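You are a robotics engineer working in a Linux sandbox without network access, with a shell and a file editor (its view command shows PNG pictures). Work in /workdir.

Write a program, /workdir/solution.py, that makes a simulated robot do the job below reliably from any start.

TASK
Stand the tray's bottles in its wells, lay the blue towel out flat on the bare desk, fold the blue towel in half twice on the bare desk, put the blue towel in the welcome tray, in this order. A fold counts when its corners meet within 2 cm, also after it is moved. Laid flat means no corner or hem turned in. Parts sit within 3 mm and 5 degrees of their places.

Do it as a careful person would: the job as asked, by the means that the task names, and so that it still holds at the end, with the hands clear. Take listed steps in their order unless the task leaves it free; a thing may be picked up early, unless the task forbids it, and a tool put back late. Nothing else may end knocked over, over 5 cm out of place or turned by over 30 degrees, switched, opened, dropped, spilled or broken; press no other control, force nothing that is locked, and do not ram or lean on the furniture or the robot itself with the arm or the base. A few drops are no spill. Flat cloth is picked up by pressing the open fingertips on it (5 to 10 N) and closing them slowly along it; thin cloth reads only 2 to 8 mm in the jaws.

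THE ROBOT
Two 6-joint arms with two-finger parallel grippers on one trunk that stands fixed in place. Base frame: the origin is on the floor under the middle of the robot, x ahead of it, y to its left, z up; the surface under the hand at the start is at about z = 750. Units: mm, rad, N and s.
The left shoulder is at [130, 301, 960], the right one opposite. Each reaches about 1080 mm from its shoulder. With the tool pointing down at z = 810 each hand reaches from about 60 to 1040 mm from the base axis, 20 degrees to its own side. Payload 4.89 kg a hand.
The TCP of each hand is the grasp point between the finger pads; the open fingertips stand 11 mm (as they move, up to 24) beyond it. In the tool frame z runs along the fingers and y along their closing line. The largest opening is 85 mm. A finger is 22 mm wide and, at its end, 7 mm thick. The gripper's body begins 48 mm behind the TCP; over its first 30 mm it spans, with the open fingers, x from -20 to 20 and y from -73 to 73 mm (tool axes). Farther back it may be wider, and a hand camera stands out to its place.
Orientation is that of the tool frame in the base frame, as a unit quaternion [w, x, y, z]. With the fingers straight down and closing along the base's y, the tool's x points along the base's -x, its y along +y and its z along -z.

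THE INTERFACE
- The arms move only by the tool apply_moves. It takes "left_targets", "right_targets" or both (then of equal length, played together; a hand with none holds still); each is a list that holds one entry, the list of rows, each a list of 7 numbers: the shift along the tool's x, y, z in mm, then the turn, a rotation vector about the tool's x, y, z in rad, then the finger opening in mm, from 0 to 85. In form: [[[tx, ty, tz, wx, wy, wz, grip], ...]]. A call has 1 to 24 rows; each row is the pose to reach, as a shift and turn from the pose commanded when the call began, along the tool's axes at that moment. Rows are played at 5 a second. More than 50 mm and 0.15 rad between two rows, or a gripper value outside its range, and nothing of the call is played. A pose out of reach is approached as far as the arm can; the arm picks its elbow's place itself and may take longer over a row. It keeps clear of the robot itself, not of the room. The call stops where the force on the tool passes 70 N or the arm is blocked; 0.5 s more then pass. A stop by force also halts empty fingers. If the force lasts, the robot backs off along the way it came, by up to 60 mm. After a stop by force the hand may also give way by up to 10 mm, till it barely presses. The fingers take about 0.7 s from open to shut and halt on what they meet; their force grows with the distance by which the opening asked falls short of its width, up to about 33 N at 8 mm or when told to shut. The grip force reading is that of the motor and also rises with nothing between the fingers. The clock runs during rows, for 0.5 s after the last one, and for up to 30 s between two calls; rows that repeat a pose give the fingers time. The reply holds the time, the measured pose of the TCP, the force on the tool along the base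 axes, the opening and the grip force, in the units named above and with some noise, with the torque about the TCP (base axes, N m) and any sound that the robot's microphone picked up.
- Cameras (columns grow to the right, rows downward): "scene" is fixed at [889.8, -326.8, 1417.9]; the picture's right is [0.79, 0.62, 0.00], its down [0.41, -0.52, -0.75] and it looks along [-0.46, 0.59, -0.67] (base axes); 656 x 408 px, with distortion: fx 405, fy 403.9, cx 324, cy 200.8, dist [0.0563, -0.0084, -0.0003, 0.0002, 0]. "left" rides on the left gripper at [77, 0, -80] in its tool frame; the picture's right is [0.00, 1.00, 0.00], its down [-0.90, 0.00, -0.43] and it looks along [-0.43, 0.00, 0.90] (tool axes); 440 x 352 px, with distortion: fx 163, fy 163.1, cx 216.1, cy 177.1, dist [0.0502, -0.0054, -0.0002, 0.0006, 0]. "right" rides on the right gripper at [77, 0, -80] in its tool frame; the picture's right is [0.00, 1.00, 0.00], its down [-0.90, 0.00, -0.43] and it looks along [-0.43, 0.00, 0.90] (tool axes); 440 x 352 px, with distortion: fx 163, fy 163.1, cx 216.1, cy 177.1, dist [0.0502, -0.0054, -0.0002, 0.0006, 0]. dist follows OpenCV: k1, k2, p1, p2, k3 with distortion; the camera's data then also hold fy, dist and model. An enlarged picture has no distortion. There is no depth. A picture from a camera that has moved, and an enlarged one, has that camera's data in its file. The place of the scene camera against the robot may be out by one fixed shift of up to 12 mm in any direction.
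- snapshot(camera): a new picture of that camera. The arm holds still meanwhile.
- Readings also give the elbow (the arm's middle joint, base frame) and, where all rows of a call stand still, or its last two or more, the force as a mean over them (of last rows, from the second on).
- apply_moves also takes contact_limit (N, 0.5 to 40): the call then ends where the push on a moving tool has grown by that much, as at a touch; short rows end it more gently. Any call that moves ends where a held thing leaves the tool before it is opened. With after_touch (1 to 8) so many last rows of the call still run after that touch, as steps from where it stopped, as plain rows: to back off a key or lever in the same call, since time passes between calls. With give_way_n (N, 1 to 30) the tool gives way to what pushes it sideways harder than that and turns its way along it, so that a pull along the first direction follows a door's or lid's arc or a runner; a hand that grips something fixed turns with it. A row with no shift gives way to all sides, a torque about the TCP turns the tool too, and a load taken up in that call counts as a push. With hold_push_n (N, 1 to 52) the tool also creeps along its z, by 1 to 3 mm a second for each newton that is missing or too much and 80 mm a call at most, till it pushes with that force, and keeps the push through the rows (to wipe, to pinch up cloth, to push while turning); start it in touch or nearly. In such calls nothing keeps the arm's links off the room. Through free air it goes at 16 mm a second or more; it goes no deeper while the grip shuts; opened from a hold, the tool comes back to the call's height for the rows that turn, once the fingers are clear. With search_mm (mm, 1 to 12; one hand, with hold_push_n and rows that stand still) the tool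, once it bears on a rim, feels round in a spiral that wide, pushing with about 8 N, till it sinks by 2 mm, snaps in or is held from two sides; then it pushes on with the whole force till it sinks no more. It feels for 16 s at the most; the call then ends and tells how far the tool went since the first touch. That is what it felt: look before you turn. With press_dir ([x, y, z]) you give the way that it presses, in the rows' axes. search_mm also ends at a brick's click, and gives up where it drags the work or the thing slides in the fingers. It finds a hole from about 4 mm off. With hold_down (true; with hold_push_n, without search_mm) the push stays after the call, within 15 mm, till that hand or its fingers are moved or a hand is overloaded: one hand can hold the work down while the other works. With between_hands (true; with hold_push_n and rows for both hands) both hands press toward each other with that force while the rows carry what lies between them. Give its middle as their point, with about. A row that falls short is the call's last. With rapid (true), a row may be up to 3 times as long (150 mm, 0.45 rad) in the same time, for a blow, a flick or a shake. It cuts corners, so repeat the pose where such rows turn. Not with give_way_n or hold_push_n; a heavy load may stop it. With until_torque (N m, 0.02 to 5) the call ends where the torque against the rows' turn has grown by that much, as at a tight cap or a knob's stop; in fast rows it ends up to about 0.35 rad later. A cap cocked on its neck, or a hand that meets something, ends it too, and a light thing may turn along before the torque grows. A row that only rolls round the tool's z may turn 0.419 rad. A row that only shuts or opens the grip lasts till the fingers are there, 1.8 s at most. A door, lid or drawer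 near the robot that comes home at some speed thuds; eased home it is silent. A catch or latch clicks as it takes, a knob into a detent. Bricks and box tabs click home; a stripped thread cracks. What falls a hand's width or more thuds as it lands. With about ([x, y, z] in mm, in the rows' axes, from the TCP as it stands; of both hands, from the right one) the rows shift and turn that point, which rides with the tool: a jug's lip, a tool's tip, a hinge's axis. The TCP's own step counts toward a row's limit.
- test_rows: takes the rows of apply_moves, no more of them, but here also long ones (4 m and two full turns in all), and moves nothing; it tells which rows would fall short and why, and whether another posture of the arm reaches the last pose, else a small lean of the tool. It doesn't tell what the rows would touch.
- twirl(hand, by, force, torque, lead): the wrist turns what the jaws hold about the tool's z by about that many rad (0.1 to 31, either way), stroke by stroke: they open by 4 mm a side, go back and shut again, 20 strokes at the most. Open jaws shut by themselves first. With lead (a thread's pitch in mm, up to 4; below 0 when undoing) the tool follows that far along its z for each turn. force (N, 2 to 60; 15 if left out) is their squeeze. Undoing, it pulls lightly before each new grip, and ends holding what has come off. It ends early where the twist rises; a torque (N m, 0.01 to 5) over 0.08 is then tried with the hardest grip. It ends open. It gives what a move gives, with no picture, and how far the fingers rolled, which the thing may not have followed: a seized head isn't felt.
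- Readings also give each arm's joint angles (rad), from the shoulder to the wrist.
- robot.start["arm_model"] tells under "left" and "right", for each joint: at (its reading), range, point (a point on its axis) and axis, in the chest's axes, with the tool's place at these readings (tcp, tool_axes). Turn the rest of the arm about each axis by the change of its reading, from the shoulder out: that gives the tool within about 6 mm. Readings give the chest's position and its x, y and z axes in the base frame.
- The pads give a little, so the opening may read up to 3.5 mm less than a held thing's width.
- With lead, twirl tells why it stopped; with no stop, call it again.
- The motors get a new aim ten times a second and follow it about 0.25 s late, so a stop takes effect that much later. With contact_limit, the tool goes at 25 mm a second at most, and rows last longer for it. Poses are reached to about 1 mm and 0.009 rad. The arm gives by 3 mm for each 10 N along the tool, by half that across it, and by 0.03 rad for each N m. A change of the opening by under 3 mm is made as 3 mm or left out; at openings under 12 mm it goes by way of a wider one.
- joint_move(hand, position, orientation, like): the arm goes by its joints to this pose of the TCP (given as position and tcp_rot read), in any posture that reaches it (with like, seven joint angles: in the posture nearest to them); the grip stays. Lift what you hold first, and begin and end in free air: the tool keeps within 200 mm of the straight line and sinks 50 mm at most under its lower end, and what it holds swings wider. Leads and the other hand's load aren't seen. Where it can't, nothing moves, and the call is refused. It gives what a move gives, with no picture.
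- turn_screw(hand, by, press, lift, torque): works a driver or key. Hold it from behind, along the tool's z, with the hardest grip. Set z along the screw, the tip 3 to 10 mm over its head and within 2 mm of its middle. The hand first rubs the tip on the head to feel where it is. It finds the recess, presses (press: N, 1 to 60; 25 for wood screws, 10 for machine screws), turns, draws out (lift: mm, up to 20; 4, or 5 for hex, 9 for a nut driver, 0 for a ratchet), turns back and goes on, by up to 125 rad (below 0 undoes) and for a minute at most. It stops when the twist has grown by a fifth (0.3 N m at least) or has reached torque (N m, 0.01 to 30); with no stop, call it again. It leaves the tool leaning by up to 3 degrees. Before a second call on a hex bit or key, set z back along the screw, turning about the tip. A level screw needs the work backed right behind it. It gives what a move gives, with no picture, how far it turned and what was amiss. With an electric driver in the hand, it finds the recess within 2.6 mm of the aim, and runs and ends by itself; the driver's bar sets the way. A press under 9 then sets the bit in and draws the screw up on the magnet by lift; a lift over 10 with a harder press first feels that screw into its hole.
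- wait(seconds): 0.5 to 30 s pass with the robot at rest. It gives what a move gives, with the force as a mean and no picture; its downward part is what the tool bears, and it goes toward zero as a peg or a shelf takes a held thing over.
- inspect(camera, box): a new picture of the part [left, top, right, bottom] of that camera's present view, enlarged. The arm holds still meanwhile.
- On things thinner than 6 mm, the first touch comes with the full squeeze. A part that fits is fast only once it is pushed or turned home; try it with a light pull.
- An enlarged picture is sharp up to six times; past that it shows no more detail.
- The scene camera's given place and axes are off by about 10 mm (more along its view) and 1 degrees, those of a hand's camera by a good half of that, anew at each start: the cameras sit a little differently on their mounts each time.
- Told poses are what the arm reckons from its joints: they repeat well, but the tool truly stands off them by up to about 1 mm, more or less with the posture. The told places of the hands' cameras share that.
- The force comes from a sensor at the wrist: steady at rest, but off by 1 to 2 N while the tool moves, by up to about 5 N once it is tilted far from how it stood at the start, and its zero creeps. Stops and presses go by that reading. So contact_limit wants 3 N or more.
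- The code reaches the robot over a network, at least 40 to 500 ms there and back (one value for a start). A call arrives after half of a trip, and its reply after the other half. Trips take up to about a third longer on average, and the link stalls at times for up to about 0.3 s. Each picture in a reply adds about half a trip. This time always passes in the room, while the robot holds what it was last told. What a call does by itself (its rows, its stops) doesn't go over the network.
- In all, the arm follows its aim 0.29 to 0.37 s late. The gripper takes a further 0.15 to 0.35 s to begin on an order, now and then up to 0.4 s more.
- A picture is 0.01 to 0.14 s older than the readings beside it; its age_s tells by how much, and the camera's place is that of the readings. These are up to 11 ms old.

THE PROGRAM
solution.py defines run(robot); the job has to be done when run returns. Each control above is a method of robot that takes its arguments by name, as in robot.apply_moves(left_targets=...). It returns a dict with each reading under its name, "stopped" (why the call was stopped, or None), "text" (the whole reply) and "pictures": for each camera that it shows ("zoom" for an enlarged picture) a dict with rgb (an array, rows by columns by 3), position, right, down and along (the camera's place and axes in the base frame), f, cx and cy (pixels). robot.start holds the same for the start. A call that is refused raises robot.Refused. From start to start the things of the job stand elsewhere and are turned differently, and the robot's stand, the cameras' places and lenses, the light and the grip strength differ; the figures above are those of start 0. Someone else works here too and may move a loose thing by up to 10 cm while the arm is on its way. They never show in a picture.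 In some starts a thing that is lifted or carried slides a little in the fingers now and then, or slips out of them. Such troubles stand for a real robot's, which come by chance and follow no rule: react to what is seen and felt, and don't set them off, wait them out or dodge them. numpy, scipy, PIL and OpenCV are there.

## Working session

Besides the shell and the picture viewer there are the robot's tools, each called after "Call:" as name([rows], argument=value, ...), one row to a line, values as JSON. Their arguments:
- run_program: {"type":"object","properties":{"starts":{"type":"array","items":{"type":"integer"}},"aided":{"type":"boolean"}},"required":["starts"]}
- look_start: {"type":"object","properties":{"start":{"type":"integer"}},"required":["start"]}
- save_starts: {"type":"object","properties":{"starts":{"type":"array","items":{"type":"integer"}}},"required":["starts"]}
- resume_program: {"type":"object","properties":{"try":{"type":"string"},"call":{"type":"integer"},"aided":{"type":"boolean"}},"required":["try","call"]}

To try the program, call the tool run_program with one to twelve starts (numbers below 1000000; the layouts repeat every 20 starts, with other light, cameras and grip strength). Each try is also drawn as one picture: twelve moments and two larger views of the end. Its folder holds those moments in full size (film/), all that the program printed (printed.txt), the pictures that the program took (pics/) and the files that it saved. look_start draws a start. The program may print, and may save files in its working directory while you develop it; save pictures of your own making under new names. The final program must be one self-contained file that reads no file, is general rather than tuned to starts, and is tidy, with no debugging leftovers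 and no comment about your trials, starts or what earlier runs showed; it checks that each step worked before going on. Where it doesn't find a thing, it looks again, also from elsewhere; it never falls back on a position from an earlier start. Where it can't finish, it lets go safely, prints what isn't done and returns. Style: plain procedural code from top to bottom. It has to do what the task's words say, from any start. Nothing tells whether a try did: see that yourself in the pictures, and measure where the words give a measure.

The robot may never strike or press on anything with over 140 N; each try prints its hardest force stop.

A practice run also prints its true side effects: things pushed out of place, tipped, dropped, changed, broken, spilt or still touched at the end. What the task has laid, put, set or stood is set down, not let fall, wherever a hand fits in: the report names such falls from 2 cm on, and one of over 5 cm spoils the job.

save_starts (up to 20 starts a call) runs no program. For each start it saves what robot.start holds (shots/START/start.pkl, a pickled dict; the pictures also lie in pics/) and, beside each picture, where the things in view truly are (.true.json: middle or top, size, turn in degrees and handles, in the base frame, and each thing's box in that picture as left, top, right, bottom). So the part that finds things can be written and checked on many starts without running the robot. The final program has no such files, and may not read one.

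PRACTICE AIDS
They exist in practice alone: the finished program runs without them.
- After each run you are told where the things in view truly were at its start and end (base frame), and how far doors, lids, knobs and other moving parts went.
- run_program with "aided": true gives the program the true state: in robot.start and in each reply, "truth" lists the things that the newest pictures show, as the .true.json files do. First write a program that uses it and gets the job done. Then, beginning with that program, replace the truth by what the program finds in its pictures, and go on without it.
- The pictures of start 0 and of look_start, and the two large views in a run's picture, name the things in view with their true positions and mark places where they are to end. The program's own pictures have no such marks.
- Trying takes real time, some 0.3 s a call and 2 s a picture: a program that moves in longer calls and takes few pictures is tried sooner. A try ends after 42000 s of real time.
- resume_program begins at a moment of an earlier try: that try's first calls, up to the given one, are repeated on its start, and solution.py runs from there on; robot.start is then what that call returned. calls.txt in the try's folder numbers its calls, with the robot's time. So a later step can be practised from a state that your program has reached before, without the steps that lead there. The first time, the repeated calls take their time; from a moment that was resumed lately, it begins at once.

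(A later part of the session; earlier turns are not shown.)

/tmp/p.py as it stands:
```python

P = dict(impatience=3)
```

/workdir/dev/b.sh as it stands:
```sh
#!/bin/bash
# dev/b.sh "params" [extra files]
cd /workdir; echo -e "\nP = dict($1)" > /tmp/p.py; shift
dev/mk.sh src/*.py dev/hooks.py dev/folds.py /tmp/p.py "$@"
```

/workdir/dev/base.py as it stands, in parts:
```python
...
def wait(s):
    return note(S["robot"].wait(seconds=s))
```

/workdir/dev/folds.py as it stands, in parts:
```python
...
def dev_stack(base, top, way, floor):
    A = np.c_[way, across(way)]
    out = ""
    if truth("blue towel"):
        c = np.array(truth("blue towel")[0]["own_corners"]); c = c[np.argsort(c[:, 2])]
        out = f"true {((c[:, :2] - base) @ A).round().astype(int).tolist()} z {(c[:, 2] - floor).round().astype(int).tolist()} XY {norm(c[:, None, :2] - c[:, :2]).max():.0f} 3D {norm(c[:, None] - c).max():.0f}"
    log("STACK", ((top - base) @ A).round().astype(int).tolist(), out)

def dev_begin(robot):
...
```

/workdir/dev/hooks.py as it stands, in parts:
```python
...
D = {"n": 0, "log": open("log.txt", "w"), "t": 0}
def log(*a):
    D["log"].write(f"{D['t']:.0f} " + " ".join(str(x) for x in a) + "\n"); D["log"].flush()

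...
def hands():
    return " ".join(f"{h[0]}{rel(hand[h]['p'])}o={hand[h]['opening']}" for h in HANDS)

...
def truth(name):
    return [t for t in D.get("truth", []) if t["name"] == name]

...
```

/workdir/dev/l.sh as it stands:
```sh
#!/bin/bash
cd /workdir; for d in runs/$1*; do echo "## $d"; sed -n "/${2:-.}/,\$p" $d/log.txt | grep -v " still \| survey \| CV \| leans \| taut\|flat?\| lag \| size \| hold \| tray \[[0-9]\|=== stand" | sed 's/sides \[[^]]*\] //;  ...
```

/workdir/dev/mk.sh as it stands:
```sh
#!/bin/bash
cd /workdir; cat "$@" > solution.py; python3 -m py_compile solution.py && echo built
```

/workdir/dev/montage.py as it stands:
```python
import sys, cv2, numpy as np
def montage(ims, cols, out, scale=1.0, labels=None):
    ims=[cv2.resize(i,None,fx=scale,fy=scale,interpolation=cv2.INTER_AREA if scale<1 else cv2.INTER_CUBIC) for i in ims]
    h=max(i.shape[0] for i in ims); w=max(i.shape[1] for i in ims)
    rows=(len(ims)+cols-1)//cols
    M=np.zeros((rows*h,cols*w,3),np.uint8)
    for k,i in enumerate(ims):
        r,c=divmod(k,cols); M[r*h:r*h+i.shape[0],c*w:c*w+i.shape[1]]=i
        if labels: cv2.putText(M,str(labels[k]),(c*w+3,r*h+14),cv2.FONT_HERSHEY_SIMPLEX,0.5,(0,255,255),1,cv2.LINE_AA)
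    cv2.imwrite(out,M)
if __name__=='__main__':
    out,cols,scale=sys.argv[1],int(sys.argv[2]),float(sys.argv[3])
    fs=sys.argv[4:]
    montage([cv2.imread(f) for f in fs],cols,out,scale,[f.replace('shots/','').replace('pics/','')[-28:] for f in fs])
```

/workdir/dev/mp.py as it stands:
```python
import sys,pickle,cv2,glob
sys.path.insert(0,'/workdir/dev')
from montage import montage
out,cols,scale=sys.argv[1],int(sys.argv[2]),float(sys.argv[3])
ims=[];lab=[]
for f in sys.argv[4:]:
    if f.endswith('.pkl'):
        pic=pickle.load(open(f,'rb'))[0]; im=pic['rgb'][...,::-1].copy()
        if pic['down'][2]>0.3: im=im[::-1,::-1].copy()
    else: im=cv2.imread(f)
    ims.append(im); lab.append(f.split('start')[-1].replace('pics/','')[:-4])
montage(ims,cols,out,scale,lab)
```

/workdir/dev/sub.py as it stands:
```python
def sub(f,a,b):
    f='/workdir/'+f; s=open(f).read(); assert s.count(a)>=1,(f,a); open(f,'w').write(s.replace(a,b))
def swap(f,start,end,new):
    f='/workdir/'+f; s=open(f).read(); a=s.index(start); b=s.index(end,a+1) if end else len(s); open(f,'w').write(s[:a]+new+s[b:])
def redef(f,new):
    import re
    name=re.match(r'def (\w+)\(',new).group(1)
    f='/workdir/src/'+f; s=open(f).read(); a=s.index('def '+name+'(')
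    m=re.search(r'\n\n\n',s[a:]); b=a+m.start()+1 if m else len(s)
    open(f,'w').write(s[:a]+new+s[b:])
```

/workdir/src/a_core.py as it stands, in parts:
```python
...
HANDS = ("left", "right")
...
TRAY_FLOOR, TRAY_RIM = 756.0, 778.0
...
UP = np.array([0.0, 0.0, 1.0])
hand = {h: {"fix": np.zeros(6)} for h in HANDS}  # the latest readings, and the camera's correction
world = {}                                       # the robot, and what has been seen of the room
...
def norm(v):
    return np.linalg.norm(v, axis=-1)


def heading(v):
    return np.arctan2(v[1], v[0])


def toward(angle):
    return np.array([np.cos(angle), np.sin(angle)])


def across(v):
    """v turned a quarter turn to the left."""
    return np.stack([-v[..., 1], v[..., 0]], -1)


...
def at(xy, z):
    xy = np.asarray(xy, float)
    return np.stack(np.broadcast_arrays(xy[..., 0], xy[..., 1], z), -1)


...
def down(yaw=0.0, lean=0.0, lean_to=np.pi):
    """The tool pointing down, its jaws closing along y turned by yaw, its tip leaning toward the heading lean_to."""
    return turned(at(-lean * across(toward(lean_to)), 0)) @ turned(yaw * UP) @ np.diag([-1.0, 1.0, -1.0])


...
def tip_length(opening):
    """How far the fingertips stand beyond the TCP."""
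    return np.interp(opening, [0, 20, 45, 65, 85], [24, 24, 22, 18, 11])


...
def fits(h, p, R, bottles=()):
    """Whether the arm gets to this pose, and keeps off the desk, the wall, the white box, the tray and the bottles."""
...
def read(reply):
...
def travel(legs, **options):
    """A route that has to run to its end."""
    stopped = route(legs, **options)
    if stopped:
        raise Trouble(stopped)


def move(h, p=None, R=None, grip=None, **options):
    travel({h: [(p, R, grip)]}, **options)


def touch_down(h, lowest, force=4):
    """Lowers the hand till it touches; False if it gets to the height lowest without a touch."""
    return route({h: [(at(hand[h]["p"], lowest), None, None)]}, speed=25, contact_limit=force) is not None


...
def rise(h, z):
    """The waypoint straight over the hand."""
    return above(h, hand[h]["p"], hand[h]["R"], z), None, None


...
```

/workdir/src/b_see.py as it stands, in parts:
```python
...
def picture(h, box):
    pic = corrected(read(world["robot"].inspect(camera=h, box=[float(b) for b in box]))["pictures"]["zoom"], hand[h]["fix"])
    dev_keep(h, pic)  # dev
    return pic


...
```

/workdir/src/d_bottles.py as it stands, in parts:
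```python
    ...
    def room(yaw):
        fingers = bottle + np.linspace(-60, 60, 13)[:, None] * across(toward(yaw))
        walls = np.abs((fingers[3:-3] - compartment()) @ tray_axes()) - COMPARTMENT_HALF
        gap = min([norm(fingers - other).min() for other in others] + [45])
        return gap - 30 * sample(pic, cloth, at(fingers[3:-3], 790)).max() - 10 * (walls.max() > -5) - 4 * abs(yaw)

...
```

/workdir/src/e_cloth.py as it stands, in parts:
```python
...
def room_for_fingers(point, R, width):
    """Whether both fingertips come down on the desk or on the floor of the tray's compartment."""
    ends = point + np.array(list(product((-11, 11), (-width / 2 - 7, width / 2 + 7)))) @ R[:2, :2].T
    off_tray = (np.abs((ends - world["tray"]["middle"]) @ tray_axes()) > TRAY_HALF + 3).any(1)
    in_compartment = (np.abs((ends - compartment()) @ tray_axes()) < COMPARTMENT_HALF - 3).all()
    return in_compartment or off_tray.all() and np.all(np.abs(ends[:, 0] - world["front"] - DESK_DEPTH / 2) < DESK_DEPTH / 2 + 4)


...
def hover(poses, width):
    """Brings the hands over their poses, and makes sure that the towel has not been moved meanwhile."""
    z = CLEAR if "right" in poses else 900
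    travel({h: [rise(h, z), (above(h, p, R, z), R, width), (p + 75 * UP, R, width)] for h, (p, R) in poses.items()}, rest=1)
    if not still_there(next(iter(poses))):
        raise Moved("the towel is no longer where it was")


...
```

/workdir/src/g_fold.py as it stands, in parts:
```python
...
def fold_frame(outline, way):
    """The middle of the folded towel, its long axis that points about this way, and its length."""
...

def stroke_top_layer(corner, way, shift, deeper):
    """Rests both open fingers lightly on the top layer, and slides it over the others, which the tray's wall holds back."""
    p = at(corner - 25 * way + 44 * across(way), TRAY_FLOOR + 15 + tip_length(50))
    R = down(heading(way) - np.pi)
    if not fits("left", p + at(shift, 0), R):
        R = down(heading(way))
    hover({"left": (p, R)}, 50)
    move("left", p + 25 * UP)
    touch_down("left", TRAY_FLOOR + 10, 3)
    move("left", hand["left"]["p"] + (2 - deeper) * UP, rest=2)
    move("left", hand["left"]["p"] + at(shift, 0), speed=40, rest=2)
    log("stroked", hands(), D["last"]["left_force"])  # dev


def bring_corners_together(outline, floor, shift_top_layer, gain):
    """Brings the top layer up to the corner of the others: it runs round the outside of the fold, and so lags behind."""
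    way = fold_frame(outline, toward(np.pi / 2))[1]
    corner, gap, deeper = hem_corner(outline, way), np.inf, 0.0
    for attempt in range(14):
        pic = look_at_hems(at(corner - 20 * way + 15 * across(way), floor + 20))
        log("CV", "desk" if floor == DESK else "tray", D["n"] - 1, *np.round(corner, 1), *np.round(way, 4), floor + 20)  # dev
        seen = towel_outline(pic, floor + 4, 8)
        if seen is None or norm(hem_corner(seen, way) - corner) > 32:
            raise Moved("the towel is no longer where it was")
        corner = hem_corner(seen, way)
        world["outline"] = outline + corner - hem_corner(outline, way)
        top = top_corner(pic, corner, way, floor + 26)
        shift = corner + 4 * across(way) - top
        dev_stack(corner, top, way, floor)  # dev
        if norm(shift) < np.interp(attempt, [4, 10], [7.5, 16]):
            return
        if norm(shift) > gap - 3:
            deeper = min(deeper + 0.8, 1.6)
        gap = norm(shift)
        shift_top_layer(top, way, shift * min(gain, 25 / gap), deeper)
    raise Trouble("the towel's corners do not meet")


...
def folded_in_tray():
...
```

```bash
cd /workdir; dev/l.sh 071_start127 "=== look" 150; dev/l.sh 071_start128 "=== look" 150; grep -h "STOP\|SETBACK\|trouble\|SHORT" runs/071*/log.txt | cut -c1-200
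```

```text
## runs/071_start127
0 === look_around 0
41 calibrate 10 [0.7, 0.2, 0.7, -1.3, -5.8, 1.8, 0.5, -0.7, 0.6, 6.2, 3.1, -1.3, -0.3] 1.3
68 grip l[31,299,1080]o=85.3 r[128,-206,798]o=29.7
70 STOP stopped in row 5 (right hand): the held thing left the tool; the commanded pose is now the measured one l[31,299,1080]o=85.3 r[164,-223,853]o=
70 trouble stopped in row 5 (right hand): the held thing left the tool; the commanded pose is now the measured one
86 grip l[31,299,1080]o=85.3 r[163,-220,799]o=30.0
89 well seen [array([ 0.6, -0.9])] l[31,299,1080]o=85.3 r[207,-242,854]o=30.0
89 held 41.0 held [-1.  1. -2.] tilt 0
94 seat l[31,299,1080]o=85.3 r[207,-299,803]o=30.0 held [-1.  0. -1.] tilt 0
110 grip l[31,297,1080]o=85.3 r[170,-135,799]o=30.0
113 well seen [array([-0.5, -0.6])] l[31,297,1080]o=85.3 r[145,-243,854]o=29.7
113 held 40.0 held [-1.  1. -1.] tilt 0
118 seat l[31,297,1080]o=85.3 r[143,-300,804]o=29.7 held [-1.  0. -0.] tilt 0
134 grip l[31,298,1080]o=85.3 r[127,-62,800]o=30.0
137 well seen [array([-0.3, -0.6])] l[31,298,1080]o=85.3 r[81,-242,853]o=30.0
137 held 43.0 held [-2.  0. -1.] tilt 1
145 seat l[31,298,1080]o=85.3 r[80,-298,802]o=30.0 held [-2.  0. -1.] tilt 1
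152 === lay_out_flat 95
158 spread False 39 [[221,118],[115,304]] stalls 0
219 drag [[292,8],[140,55]]
244 spread False 41 [[93,215],[196,58]] stalls 0
318 drag [[134,266],[140,55]]
336 pinch l[165,271,779]o=6.5
347 drag [[148,196],[123,294]]
358 pinch l[133,173,785]o=8.1
366 spread False 45 [[132,97],[135,291]] stalls 1
419 drag [[301,39],[110,373]]
436 pinch l[281,58,781]o=7.6
447 spread False 170 [[57,173],[107,395]] stalls 0
506 drag [[-10,278],[140,55]]
518 pinch l[16,258,781]o=4.3
530 spread False 88 [[295,275],[90,23]] stalls 0
585 spread False 280 [[150,228],[196,28]] stalls 1
665 spread True 889 [[55,346],[166,15]] stalls 0
723 === first_fold 318
767 === second_fold 335
778 FOLD1 call 339 len 399 widths [149, 147, 141] area 0.489 top-bottom [-5, 20] [5, -6] z [4, 4, 6, 14]
792 pinch l[153,78,778]o=8.9
801 === even_out_on_desk 347
803 FOLD2 call 349 len 199 widths [147, 150, 152] area 0.248 along [1, -3, -6, 7] across [-2, 5, 8, -11] XY 23 3D 23 z [4, 11, 17, 21]
807 STACK [-3, 15] true [[1, 8], [5, 0], [7, -3], [-6, 16]] z [4, 11, 17, 21] XY 23 3D 23
818 top layer l[154,385,792]o=3.2 [0.6, -1.2, 1.2]
832 STACK [-3, 9] true [[1, 14], [5, 5], [7, -2], [-5, 10]] z [3, 10, 16, 22] XY 17 3D 22
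840 === put_in_tray 364
848 FOLD2 call 368 len 198 widths [145, 152, 153] area 0.248 along [2, -3, -6, 7] across [-7, 2, 9, -3] XY 17 3D 22 z [3, 10, 16, 22]
860 fold gripped l[143,225,788]o=8.1 open 0.25 top 797 [[212,397,771],[207,407,753],[216,412,760],[223,414,766]] SPREAD 22
879 === even_out_in_tray 383
887 TRAY call 386 len 210 widths [155, 154, 153] area 0.267 along [-13, -12, 4, 21] across [-11, 1, 9, 1] XY 36 3D 41 z [9, 17, 21, 27]
887 in tray [[108.0, 83.0], [-100.0, 74.0], [-90.0, -73.0], [105.0, -63.0]]
891 STACK [-26, -3] true [[6, 10], [4, -2], [-11, -10], [-29, -2]] z [3, 11, 15, 21] XY 36 3D 41
900 stroked l[163,-62,794]o=50.5 [1.1, -2.8, 0.5]
902 STACK [-15, 0] true [[-5, 6], [3, -2], [1, -5], [-17, 1]] z [3, 10, 15, 21] XY 20 3D 23
910 stroked l[158,-45,794]o=50.5 [0.4, -1.9, 0.0]
912 STACK [-3, 4] true [[-7, 6], [3, -2], [2, -5], [-5, 5]] z [3, 9, 15, 21] XY 14 3D 19
917 TRAY call 406 len 202 widths [152, 151, 152] area 0.254 along [5, -5, -4, 3] across [-5, 3, 6, -4] XY 14 3D 19 z [9, 15, 21, 27]
917 in tray [[106.0, 86.0], [-80.0, 70.0], [-76.0, -71.0], [118.0, -64.0]]
## runs/071_start128
0 === look_around 0
52 calibrate 10 [-0.3, -0.7, 0.7, -0.3, 6.1, 0.0, 0.2, 0.0, 1.1, -0.5, 1.0, -0.6, -0.3] 1.3
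82 grip l[30,450,1081]o=85.1 r[131,-206,799]o=29.6
84 well seen [array([0.2, 0. ])] l[30,450,1081]o=85.1 r[208,-246,855]o=29.6
84 held 74.0 held [ -1.  -0. -34.] tilt 1
119 grip l[30,449,1081]o=85.1 r[146,-190,799]o=30.0
122 well seen [array([0.7, 0.1])] l[30,449,1081]o=85.1 r[208,-246,899]o=30.0
122 held 42.0 held [-1.  1. -1.] tilt 0
130 seat l[30,449,1081]o=85.1 r[207,-302,803]o=30.0 held [-1.  0. -1.] tilt 0
151 grip l[30,448,1081]o=85.1 r[173,-137,799]o=30.0
154 well seen [array([-0.2,  0. ])] l[30,448,1081]o=85.1 r[145,-245,854]o=30.0
154 held 40.0 held [-0.  1. -1.] tilt 1
160 seat l[30,448,1081]o=85.1 r[143,-301,804]o=30.0 held [-1.  0. -0.] tilt 1
181 grip l[30,449,1081]o=85.1 r[131,-63,799]o=30.0
184 well seen [array([ 0.1, -0.1])] l[30,449,1081]o=85.1 r[80,-242,854]o=29.6
184 held 75.0 held [ -3.   0. -33.] tilt 1
218 grip l[28,449,1081]o=85.1 r[147,-161,800]o=29.6
221 well seen [array([0.3, 0.4])] l[28,449,1081]o=85.1 r[80,-243,854]o=29.6
221 held 43.0 held [-1.  1. -2.] tilt 1
230 seat l[28,449,1081]o=85.1 r[80,-298,803]o=29.6 held [-1.  0. -1.] tilt 0
239 === lay_out_flat 120
246 spread False 90 [[184,103],[92,309]] stalls 0
309 spread True 949 [[62,384],[127,21]] stalls 0
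364 === first_fold 163
404 === second_fold 179
413 FOLD1 call 182 len 399 widths [137, 151, 142] area 0.492 top-bottom [0, -6] [-2, -4] z [3, 3, 8, 9]
425 pinch l[145,73,779]o=8.4
435 === even_out_on_desk 190
438 FOLD2 call 192 len 198 widths [150, 148, 152] area 0.247 along [-6, -4, -1, 11] across [0, 3, 4, -6] XY 18 3D 31 z [3, 8, 15, 28]
443 STACK [-15, 9] true [[3, 3], [2, 0], [-1, -1], [-14, 8]] z [3, 8, 15, 28] XY 18 3D 31
456 top layer l[158,373,792]o=3.0 [0.3, -0.5, 2.8]
471 STACK [-3, 1] true [[3, 3], [2, -1], [0, -1], [-3, 1]] z [3, 8, 15, 26] XY 6 3D 24
481 === put_in_tray 207
488 FOLD2 call 210 len 194 widths [150, 150, 151] area 0.244 along [-3, -1, 1, 3] across [-2, 2, 1, -1] XY 6 3D 24 z [3, 8, 15, 26]
501 fold gripped l[141,230,788]o=8.7 open 0.24 top 792 [[202,418,753],[204,407,776],[205,415,765],[206,417,758]] SPREAD 26
524 === even_out_in_tray 225
532 TRAY call 228 len 213 widths [154, 150, 153] area 0.267 along [-11, -12, 4, 19] across [0, 3, -2, -1] XY 30 3D 38 z [9, 14, 22, 33]
532 in tray [[110.0, 76.0], [-95.0, 72.0], [-100.0, -68.0], [108.0, -71.0]]
538 STACK [-28, 6] true [[2, 4], [3, 1], [-12, 6], [-27, 5]] z [3, 8, 16, 27] XY 30 3D 38
549 stroked l[170,-60,795]o=50.5 [0.0, -0.9, 0.6]
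551 STACK [-21, 4] true [[1, 3], [2, -1], [-11, 6], [-21, 3]] z [3, 8, 16, 25] XY 24 3D 31
563 stroked l[171,-51,794]o=50.5 [-0.1, -1.2, 1.3]
565 STACK [-14, 5] true [[-1, 4], [3, 0], [-8, 6], [-14, 4]] z [3, 8, 16, 25] XY 17 3D 25
576 stroked l[171,-49,794]o=50.5 [-0.6, -1.4, 1.6]
579 STACK [-14, 4] true [[-2, 3], [2, -1], [-8, 6], [-13, 4]] z [3, 8, 16, 25] XY 16 3D 25
590 stroked l[170,-48,795]o=50.5 [0.4, -2.0, 0.8]
592 STACK [-12, 5] true [[-2, 3], [2, 0], [-8, 6], [-12, 4]] z [3, 8, 16, 25] XY 15 3D 24
603 stroked l[172,-48,795]o=50.5 [0.0, -2.4, 0.9]
606 STACK [-11, 4] true [[-5, 3], [2, -1], [-7, 6], [-11, 4]] z [3, 8, 15, 25] XY 14 3D 23
616 stroked l[171,-45,795]o=50.2 [0.1, -1.5, 1.1]
619 STACK [-10, 4] true [[-5, 4], [2, 1], [-6, 7], [-11, 5]] z [3, 8, 15, 25] XY 14 3D 23
624 TRAY call 280 len 205 widths [153, 149, 155] area 0.259 along [0, -7, 1, 6] across [0, 3, -3, -1] XY 14 3D 23 z [9, 14, 21, 31]
624 in tray [[110.0, 77.0], [-84.0, 71.0], [-86.0, -71.0], [116.0, -70.0]]
70 STOP stopped in row 5 (right hand): the held thing left the tool; the commanded pose is now the measured one l[31,299,1080]o=85.3 r[164,-223,853]o=21.3
70 trouble stopped in row 5 (right hand): the held thing left the tool; the commanded pose is now the measured one
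```

```bash
cd /workdir && ls -ld --time-style=full-iso runs/07* | cut -c30-; ls -l --time-style=full-iso runs/071_start121/003_r.pkl runs/071_start12*/log.txt | cut -c25-; for s in 121 122 124 125 127 128; do ls runs/071_start$s/*_l.pkl | tail -2 | head -1; done > /tmp/fl; python3 dev/mp.py view/a.png 3 1.4 $(cat /tmp/fl)
```

```text
 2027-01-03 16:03:08.535645746 +0000 runs/070_start113
 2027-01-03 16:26:00.699703622 +0000 runs/071_start121
 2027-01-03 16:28:28.819709869 +0000 runs/071_start122
 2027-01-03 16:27:06.731706407 +0000 runs/071_start124
 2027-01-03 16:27:21.375707025 +0000 runs/071_start125
 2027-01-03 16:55:28.247778174 +0000 runs/071_start127
 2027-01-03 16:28:40.447710360 +0000 runs/071_start128
 465636 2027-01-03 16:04:55.559650260 +0000 runs/071_start121/003_r.pkl
   6473 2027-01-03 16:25:47.119703049 +0000 runs/071_start121/log.txt
   6625 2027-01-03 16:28:11.167709125 +0000 runs/071_start122/log.txt
   6326 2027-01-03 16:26:52.615705812 +0000 runs/071_start124/log.txt
   6574 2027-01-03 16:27:05.355706349 +0000 runs/071_start125/log.txt
  10202 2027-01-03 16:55:06.107777240 +0000 runs/071_start127/log.txt
   7360 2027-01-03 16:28:20.591709522 +0000 runs/071_start128/log.txt
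```

View /workdir/view/a.png

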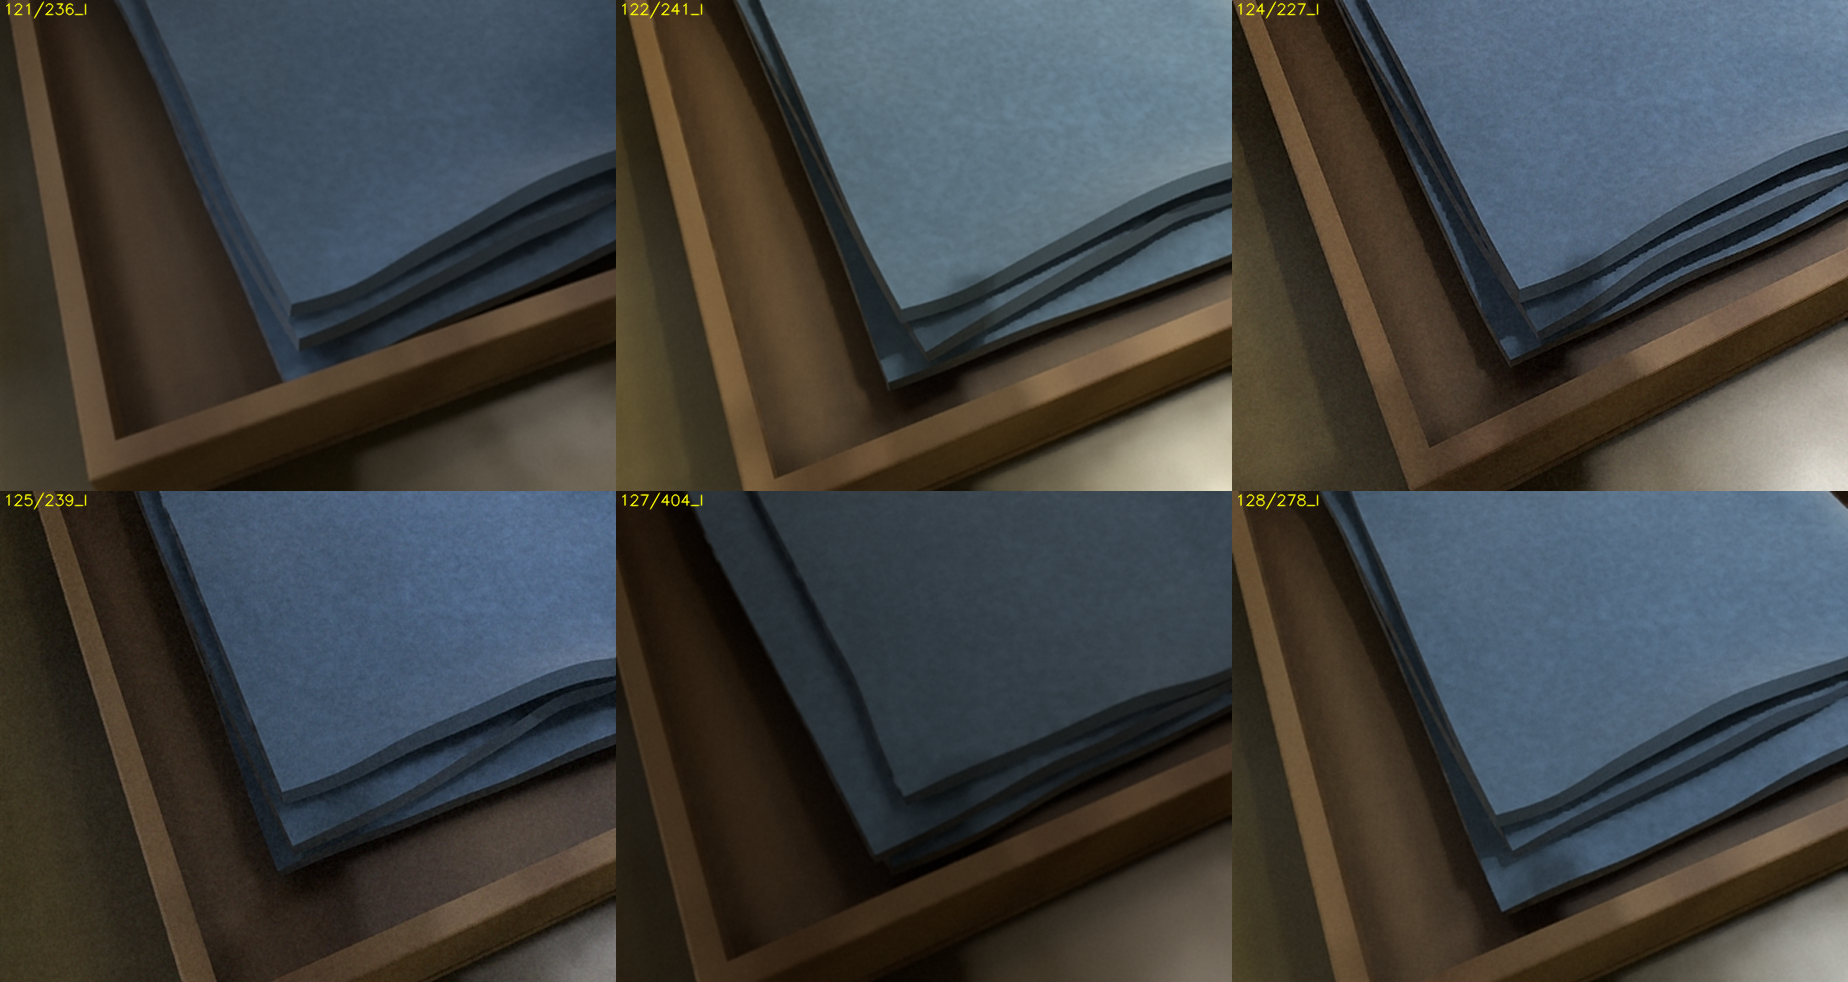

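View /workdir/runs/071_start122/film.png

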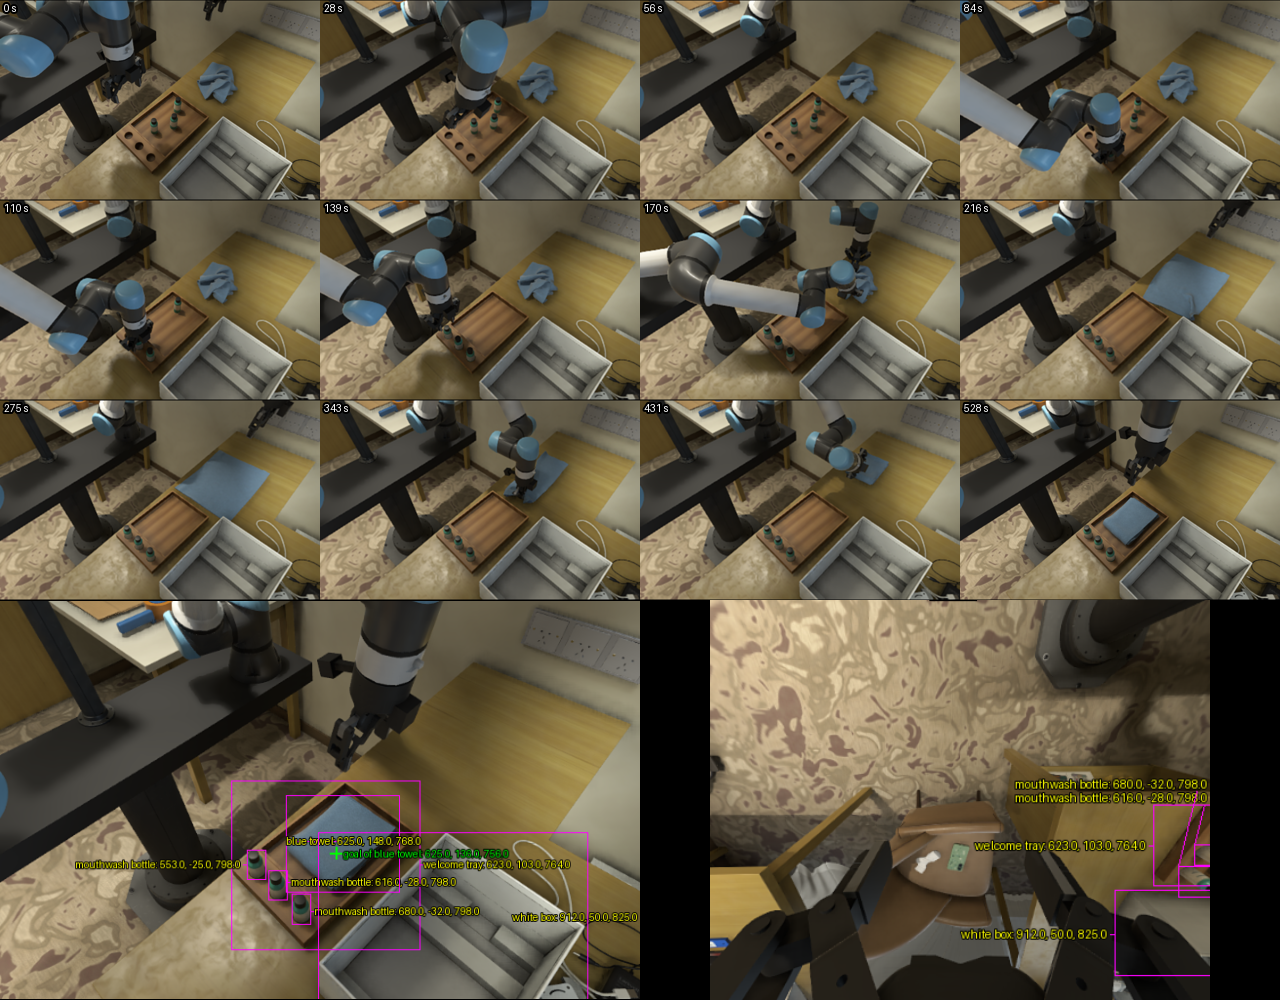

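```bash
cd /workdir && cat > dev/r_pat.py <<'E'

def run(robot):
    world["robot"] = robot
    read(robot.start)
    for h in HANDS:
        hand[h]["grip"] = 85
    dev_begin(robot)
    outline = folded_in_tray()
    way = fold_frame(outline, toward(np.pi / 2))[1]
    def corner():
        c = np.array(truth("blue towel")[0]["own_corners"]); return c[np.argmax(c[:, 2]), :2]
    base = corner()
    def rep(tag):
        move("left", at(hand["left"]["p"], 870), rest=5)
        picture("left", [60, 100, 380, 351]); log(tag); dev_stack(base, corner(), way, TRAY_FLOOR)
    R = down(heading(way) - np.pi)
    def pat(a, b, f):
        q = corner() + a * way + b * across(way)
        travel({"left": [(at(q, 870), R, 0), (at(q, 825), R, 0)]}, rest=2)
        touch_down("left", TRAY_FLOOR + 20, f); log("pat", a, b, f, hands(), D["last"]["left_force"])
    for a, b, f, slide in P["pats"]:
        pat(a, b, f)
        if slide:
            move("left", hand["left"]["p"] + at(slide[0] * way + slide[1] * across(way), slide[2]), speed=40)
        else:
            read(robot.wait(seconds=2))
        rep("after")
E
dev/b.sh "pkl='071_start122/243_l.pkl', step=9, pats=[(-10,8,15,None),(-10,8,35,None),(-12,70,20,None),(-50,10,20,None),(-12,70,3,(0,-70,0)),(-80,10,3,(75,0,0))]" dev/r_pat.py; ls runs/071_start122/24*.pkl
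```

```text
built
runs/071_start122/241_l.pkl
runs/071_start122/243_l.pkl
```

Call:
resume_program(try="071_start122", call=243, aided=true)

```text
start 122: the program crashed; ended at 551 s after 12 calls; force stops 0; side effects: none; picture: runs/072_start122/film.png
truly, at the start (base frame, mm): welcome tray middle [623.0, 103.0, 764.0], turned -93.0 degrees; mouthwash bottle middle [609.0, 209.0, 798.0], turned -93.0 degrees; mouthwash bottle middle [650.0, 135.0, 798.0], turned -93.0 degrees; mouthwash bottle middle [606.0, 65.0, 798.0], turned -93.0 degrees; blue towel middle [659.0, 470.0, 771.0], its own corners [[663.0, 518.0, 753.0], [739.0, 413.0, 753.0], [665.0, 345.0, 756.0], [552.0, 554.0, 753.0]], 30% lying open; bare desk top [715.0, 294.0, 750.0], turned -90.0 degrees; welcome tray top [625.0, 136.0, 756.0], turned -93.0 degrees; white box middle [912.0, 50.0, 825.0], turned -93.0 degrees
truly, at the end (base frame, mm): welcome tray middle [623.0, 103.0, 764.0], turned -93.0 degrees; mouthwash bottle middle [553.0, -25.0, 798.0], turned -98.0 degrees; mouthwash bottle middle [616.0, -28.0, 798.0], turned -98.0 degrees; mouthwash bottle middle [680.0, -32.0, 798.0], turned -97.0 degrees; blue towel middle [626.0, 148.0, 768.0], its own corners [[696.0, 239.0, 759.0], [698.0, 237.0, 780.0], [694.0, 244.0, 772.0], [702.0, 244.0, 765.0]], 27% lying open; bare desk top [715.0, 294.0, 750.0], turned -90.0 degrees; welcome tray top [625.0, 136.0, 756.0], turned -93.0 degrees; white box middle [912.0, 50.0, 825.0], turned -93.0 degrees; thick USB cable middle [1020.0, 266.0, 759.0]; battery charger plug middle [1089.0, 249.0, 755.0], turned 100.0 degrees; camera base middle [1084.0, 156.0, 760.0], turned -128.0 degrees; battery charger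 cord middle [1121.0, 302.0, 761.0]
Traceback (most recent call last):
  File "solution.py", line 1533, in run
    rep("after")
    ~~~^^^^^^^^^
  File "solution.py", line 1520, in rep
    move("left", at(hand["left"]["p"], 870), rest=5)
    ~~~~^^^^^^^^^^^^^^^^^^^^^^^^^^^^^^^^^^^^^^^^^^^^
  File "solution.py", line 222, in move
    travel({h: [(p, R, grip)]}, **options)
    ~~~~~~^^^^^^^^^^^^^^^^^^^^^^^^^^^^^^^^
  File "solution.py", line 218, in travel
    raise Trouble(stopped)
<run_path>.Trouble: a hand fell short
```

```bash
cd /workdir && dev/l.sh 072 . 150
```

```text
## runs/072_start122
528 TRAY call 2 len 201 widths [152, 147, 153] area 0.250 along [3, -3, -3, 4] across [-1, 5, -4, 0] XY 9 3D 23 z [9, 15, 23, 32]
528 in tray [[109.0, 74.0], [-82.0, 69.0], [-81.0, -74.0], [113.0, -72.0]]
535 pat -10 8 15 l[198,-43,791]o=0.0 [-1.5, 1.2, 5.7]
540 after
540 STACK [-1, -1] true [[1, 1], [6, -6], [7, 3], [-1, -1]] z [3, 9, 16, 24] XY 9 3D 21
545 pat -10 8 35 l[198,-44,789]o=0.0 [-4.6, 2.0, 26.8]
551 SHORT l[198,-45,857]o=0.0 t: 551.3 | left_position: [688.7, 226.7, 857.2] | left_tcp_rot: [-0.002, 0.716, 0.698, -0.002] | left_force: [-0.7, 0.7,
```

```bash
cd /workdir && sed -i 's/move("left", at(hand\["left"\]\["p"\], 870), rest=5)/route({"left": [rise("left", 870)]}, rest=5); route({"left": [rise("left", 875)]}, contact_limit=3)/' dev/r_pat.py; dev/b.sh "pkl='071_start122/243_l.pkl', step=9, pats=[(-12,70,15,None),(-10,40,15,None),(-50,10,15,None),(-6,4,15,None),(-3,0,15,None),(-12,70,3,(0,-70,0)),(-80,10,3,(75,0,0))]" dev/r_pat.py
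```

```text
built
```

Call:
resume_program(try="071_start122", call=243, aided=true)

```text
start 122: the program ran to its end; ended at 606 s after 44 calls; force stops 0; side effects: none; picture: runs/073_start122/film.png
truly, at the start (base frame, mm): welcome tray middle [623.0, 103.0, 764.0], turned -93.0 degrees; mouthwash bottle middle [609.0, 209.0, 798.0], turned -93.0 degrees; mouthwash bottle middle [650.0, 135.0, 798.0], turned -93.0 degrees; mouthwash bottle middle [606.0, 65.0, 798.0], turned -93.0 degrees; blue towel middle [659.0, 470.0, 771.0], its own corners [[663.0, 518.0, 753.0], [739.0, 413.0, 753.0], [665.0, 345.0, 756.0], [552.0, 554.0, 753.0]], 30% lying open; bare desk top [715.0, 294.0, 750.0], turned -90.0 degrees; welcome tray top [625.0, 136.0, 756.0], turned -93.0 degrees; white box middle [912.0, 50.0, 825.0], turned -93.0 degrees
truly, at the end (base frame, mm): welcome tray middle [623.0, 103.0, 764.0], turned -93.0 degrees; mouthwash bottle middle [553.0, -25.0, 798.0], turned -98.0 degrees; mouthwash bottle middle [616.0, -28.0, 798.0], turned -98.0 degrees; mouthwash bottle middle [680.0, -32.0, 798.0], turned -97.0 degrees; blue towel middle [636.0, 154.0, 770.0], its own corners [[698.0, 238.0, 759.0], [727.0, 245.0, 777.0], [718.0, 239.0, 765.0], [719.0, 239.0, 759.0]], 26% lying open; bare desk top [715.0, 294.0, 750.0], turned -90.0 degrees; welcome tray top [625.0, 136.0, 756.0], turned -93.0 degrees; white box middle [912.0, 50.0, 825.0], turned -93.0 degrees; thick USB cable middle [1020.0, 266.0, 759.0]; battery charger plug middle [1089.0, 249.0, 755.0], turned 100.0 degrees; camera base middle [1084.0, 156.0, 760.0], turned -128.0 degrees; battery charger cord middle [1121.0, 302.0, 761.0]; thick USB cable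 USB-A plug middle [1136.0, 210.0, 784.0], turned -45.0 degrees; battery charger middle [1143.0, 219.0, 765.0], turned 178.0 degrees
```

```bash
cd /workdir && dev/l.sh 073 . 150
```

```text
## runs/073_start122
528 TRAY call 2 len 201 widths [153, 147, 153] area 0.250 along [3, -3, -3, 4] across [-1, 5, -4, 0] XY 9 3D 23 z [9, 15, 23, 32]
528 in tray [[110.0, 74.0], [-82.0, 68.0], [-82.0, -74.0], [113.0, -72.0]]
535 pat -12 70 15 l[136,-43,792]o=0.0 [-2.1, 1.2, 6.1]
541 after
541 STACK [-1, 1] true [[1, 0], [6, -6], [7, 4], [-1, 1]] z [3, 9, 16, 24] XY 10 3D 21
546 pat -10 40 15 l[164,-43,792]o=0.0 [-1.7, 0.8, 5.6]
552 after
552 STACK [-2, 0] true [[1, 0], [6, -6], [7, 3], [-2, 0]] z [3, 9, 16, 24] XY 10 3D 21
557 pat -50 10 15 l[195,-85,792]o=0.0 [-1.4, 1.2, 5.5]
563 after
563 STACK [-2, -1] true [[1, 0], [6, -6], [6, 3], [-2, -1]] z [3, 9, 16, 24] XY 9 3D 21
568 pat -6 4 15 l[203,-41,791]o=0.0 [-1.6, 1.3, 5.4]
574 after
574 STACK [-2, -2] true [[1, 0], [6, -6], [6, 3], [-2, -2]] z [3, 9, 15, 23] XY 9 3D 20
579 pat -3 0 15 l[208,-39,789]o=0.0 [-1.0, 0.9, 4.8]
585 after
585 STACK [-1, -4] true [[1, 0], [6, -6], [6, 3], [-1, -4]] z [3, 9, 15, 21] XY 10 3D 19
589 pat -12 70 3 l[139,-45,794]o=0.0 [-0.8, 0.6, 2.3]
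595 after
595 STACK [-16, -32] true [[0, -2], [1, -23], [-2, -24], [-16, -32]] z [3, 3, 9, 27] XY 34 3D 42
600 pat -80 10 3 l[225,-130,796]o=0.0 [-2.2, 0.9, 3.2]
606 after
606 STACK [8, -31] true [[0, -2], [2, -23], [2, -22], [8, -31]] z [3, 3, 9, 21] XY 30 3D 35
```

```bash
cd /workdir && sed -i 's/R = down(heading(way) - np.pi)$/R = down(heading(way) - np.pi \/ 2)/' dev/r_pat.py; dev/b.sh "pkl='071_start122/243_l.pkl', step=9, pats=[(-1,-2,15,None),(-1,-2,15,None),(2,-5,15,None),(-1,-2,25,None)]" dev/r_pat.py
```

```text
built
```

Call:
resume_program(try="071_start122", call=243, aided=true)

```text
start 122: the program ran to its end; ended at 575 s after 27 calls; force stops 0; side effects: none; picture: runs/074_start122/film.png
truly, at the start (base frame, mm): welcome tray middle [623.0, 103.0, 764.0], turned -93.0 degrees; mouthwash bottle middle [609.0, 209.0, 798.0], turned -93.0 degrees; mouthwash bottle middle [650.0, 135.0, 798.0], turned -93.0 degrees; mouthwash bottle middle [606.0, 65.0, 798.0], turned -93.0 degrees; blue towel middle [659.0, 470.0, 771.0], its own corners [[663.0, 518.0, 753.0], [739.0, 413.0, 753.0], [665.0, 345.0, 756.0], [552.0, 554.0, 753.0]], 30% lying open; bare desk top [715.0, 294.0, 750.0], turned -90.0 degrees; welcome tray top [625.0, 136.0, 756.0], turned -93.0 degrees; white box middle [912.0, 50.0, 825.0], turned -93.0 degrees
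truly, at the end (base frame, mm): welcome tray middle [624.0, 103.0, 764.0], turned -93.0 degrees; mouthwash bottle middle [553.0, -25.0, 798.0], turned -98.0 degrees; mouthwash bottle middle [616.0, -28.0, 798.0], turned -98.0 degrees; mouthwash bottle middle [680.0, -32.0, 798.0], turned -97.0 degrees; blue towel middle [626.0, 148.0, 768.0], its own corners [[696.0, 239.0, 759.0], [699.0, 237.0, 778.0], [693.0, 244.0, 771.0], [702.0, 245.0, 765.0]], 27% lying open; bare desk top [715.0, 294.0, 750.0], turned -90.0 degrees; welcome tray top [625.0, 136.0, 756.0], turned -93.0 degrees; white box middle [912.0, 50.0, 825.0], turned -93.0 degrees; thick USB cable middle [1020.0, 266.0, 759.0]; battery charger plug middle [1089.0, 249.0, 755.0], turned 100.0 degrees; camera base middle [1084.0, 156.0, 760.0], turned -128.0 degrees; battery charger cord middle [1121.0, 302.0, 761.0]; thick USB cable USB-A plug middle [1136.0, 210.0, 784.0], turned -45.0 degrees
```

```bash
cd /workdir && dev/l.sh 074 . 150; dev/b.sh "pkl='071_start128/280_l.pkl', step=9, pats=[(-3,0,15,None),(-1,-2,15,None),(2,-5,15,None),(-1,-2,25,None)]" dev/r_pat.py
```

```text
## runs/074_start122
528 TRAY call 2 len 201 widths [153, 147, 153] area 0.250 along [3, -3, -3, 4] across [-1, 5, -4, 0] XY 9 3D 23 z [9, 15, 23, 32]
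528 in tray [[110.0, 74.0], [-82.0, 68.0], [-82.0, -74.0], [113.0, -72.0]]
534 pat -1 -2 15 l[209,-34,789]o=0.0 [-1.4, 1.1, 5.4]
540 after
540 STACK [0, -1] true [[2, 1], [7, -6], [7, 4], [0, -1]] z [3, 9, 15, 23] XY 10 3D 20
545 pat -1 -2 15 l[209,-35,789]o=0.0 [-1.5, 1.1, 5.0]
551 after
551 STACK [-1, -2] true [[1, 0], [7, -6], [7, 3], [-1, -2]] z [3, 9, 15, 23] XY 9 3D 20
556 pat 2 -5 15 l[213,-33,788]o=0.0 [-1.4, 0.6, 4.6]
562 after
562 STACK [0, -2] true [[1, 1], [7, -6], [6, 4], [0, -2]] z [3, 9, 15, 22] XY 10 3D 19
567 pat -1 -2 25 l[209,-35,787]o=0.0 [-4.3, 0.1, 23.5]
573 SHORT l[208,-35,859]o=0.0 t: 572.9 | left_position: [699.0, 236.9, 859.0] | left_tcp_rot: [-0.002, 0.014, 1.0, -0.001] | left_force: [-1.3, 1.1, -
574 after
574 STACK [-1, -3] true [[1, 0], [7, -6], [6, 3], [-1, -3]] z [3, 9, 15, 22] XY 9 3D 19
built
```

Call:
resume_program(try="071_start128", call=280, aided=true)

```text
start 128: the program ran to its end; ended at 676 s after 26 calls; force stops 0; side effects: none; picture: runs/075_start128/film.png
truly, at the start (base frame, mm): welcome tray middle [587.0, 2.0, 764.0], turned -92.0 degrees; mouthwash bottle middle [570.0, 108.0, 798.0], turned -92.0 degrees; mouthwash bottle middle [613.0, 35.0, 798.0], turned -92.0 degrees; mouthwash bottle middle [571.0, -36.0, 798.0], turned -92.0 degrees; blue towel middle [620.0, 375.0, 772.0], its own corners [[626.0, 423.0, 753.0], [694.0, 312.0, 753.0], [633.0, 253.0, 771.0], [517.0, 467.0, 753.0]], 30% lying open; bare desk top [665.0, 194.0, 750.0], turned -90.0 degrees; welcome tray top [588.0, 35.0, 756.0], turned -92.0 degrees; white box middle [862.0, -50.0, 825.0], turned -93.0 degrees
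truly, at the end (base frame, mm): welcome tray middle [587.0, 3.0, 764.0], turned -92.0 degrees; mouthwash bottle middle [519.0, -127.0, 798.0], turned -101.0 degrees; mouthwash bottle middle [583.0, -129.0, 798.0], turned -96.0 degrees; mouthwash bottle middle [646.0, -131.0, 798.0], turned -124.0 degrees; blue towel middle [589.0, 46.0, 768.0], its own corners [[657.0, 140.0, 759.0], [659.0, 135.0, 777.0], [656.0, 140.0, 771.0], [662.0, 149.0, 764.0]], 26% lying open; bare desk top [665.0, 194.0, 750.0], turned -90.0 degrees; welcome tray top [588.0, 36.0, 756.0], turned -92.0 degrees; white box middle [862.0, -50.0, 825.0], turned -93.0 degrees; thick USB cable middle [970.0, 166.0, 759.0]; battery charger plug middle [1039.0, 149.0, 755.0], turned 100.0 degrees; battery charger cord middle [1071.0, 202.0, 761.0]; battery charger middle [1093.0, 119.0, 765.0], turned 178.0 degrees
```

```bash
cd /workdir && dev/l.sh 075 . 150
```

```text
## runs/075_start128
626 TRAY call 2 len 205 widths [153, 149, 155] area 0.259 along [0, -7, 1, 6] across [0, 3, -3, -1] XY 14 3D 23 z [9, 14, 21, 31]
626 in tray [[110.0, 78.0], [-84.0, 71.0], [-87.0, -71.0], [116.0, -70.0]]
632 pat -3 0 15 l[216,-39,790]o=0.0 [-1.1, 0.1, 5.1]
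639 after
639 STACK [1, -1] true [[6, -1], [14, -5], [5, 1], [1, -1]] z [3, 8, 15, 22] XY 14 3D 20
644 pat -1 -2 15 l[219,-36,790]o=0.0 [-0.9, 0.4, 5.1]
651 after
651 STACK [1, -2] true [[6, -1], [14, -5], [5, 1], [1, -2]] z [3, 8, 15, 22] XY 13 3D 20
657 pat 2 -5 15 l[223,-33,789]o=0.0 [-0.9, 0.3, 4.4]
663 after
663 STACK [1, -3] true [[6, -1], [14, -5], [5, 1], [1, -3]] z [3, 8, 15, 21] XY 13 3D 19
669 pat -1 -2 25 l[221,-36,789]o=0.0 [-0.6, 0.1, 6.4]
676 after
676 STACK [0, -3] true [[5, -1], [14, -6], [5, 0], [0, -3]] z [3, 8, 15, 21] XY 14 3D 19
```

```bash
cd /workdir && cat > /tmp/e.py <<'E'
exec(open('/workdir/dev/sub.py').read())
sub('src/g_fold.py','''def stroke_top_layer(''','''def upright(p, way):
    """The left hand pointing down with its jaws across the way, its camera on the side where there is room."""
    R = down(heading(way) - np.pi)
    return R if fits("left", p, R) else down(heading(way))


def pat_corner(corner, way, floor):
    """Presses the tip of the top layer, which tends to stand up, onto the others."""
    spots = [at(corner + out * (0.7 * way - across(way)), floor + 20 + tip_length(0)) for out in (0, 5)]
    R = upright(spots[-1] - 10 * UP, way)
    hover({"left": (spots[0], R)}, 0)
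    for spot in spots:
        while not room_for_fingers(spot[:2], R, 0) and norm(spot[:2] - corner) < 15:
            spot = spot - at(way, 0)
        travel({"left": [rise("left", spot[2] + 15), (spot + 15 * UP, None, None)]}, speed=100)
        touch_down("left", floor + 15, 14)


def stroke_top_layer(''')
sub('src/g_fold.py','''    R = down(heading(way) - np.pi)
    if not fits("left", p + at(shift, 0), R):
        R = down(heading(way))
''','''    R = upright(p + at(shift, 0), way)
''')
sub('src/g_fold.py','''[7.5, 16]):
            return
''','''[7.5, 16]):
            return pat_corner(top, way, floor)
''')
E
python3 /tmp/e.py; sed -n '/^def even_out_on_desk/,/^def take_by/p' src/g_fold.py; dev/b.sh "impatience=1"
```

```text
def even_out_on_desk():
    bring_corners_together(folded_on_desk(), DESK, draw_top_layer, 1.0)


def take_by_fold(h, fold, way):
built
```

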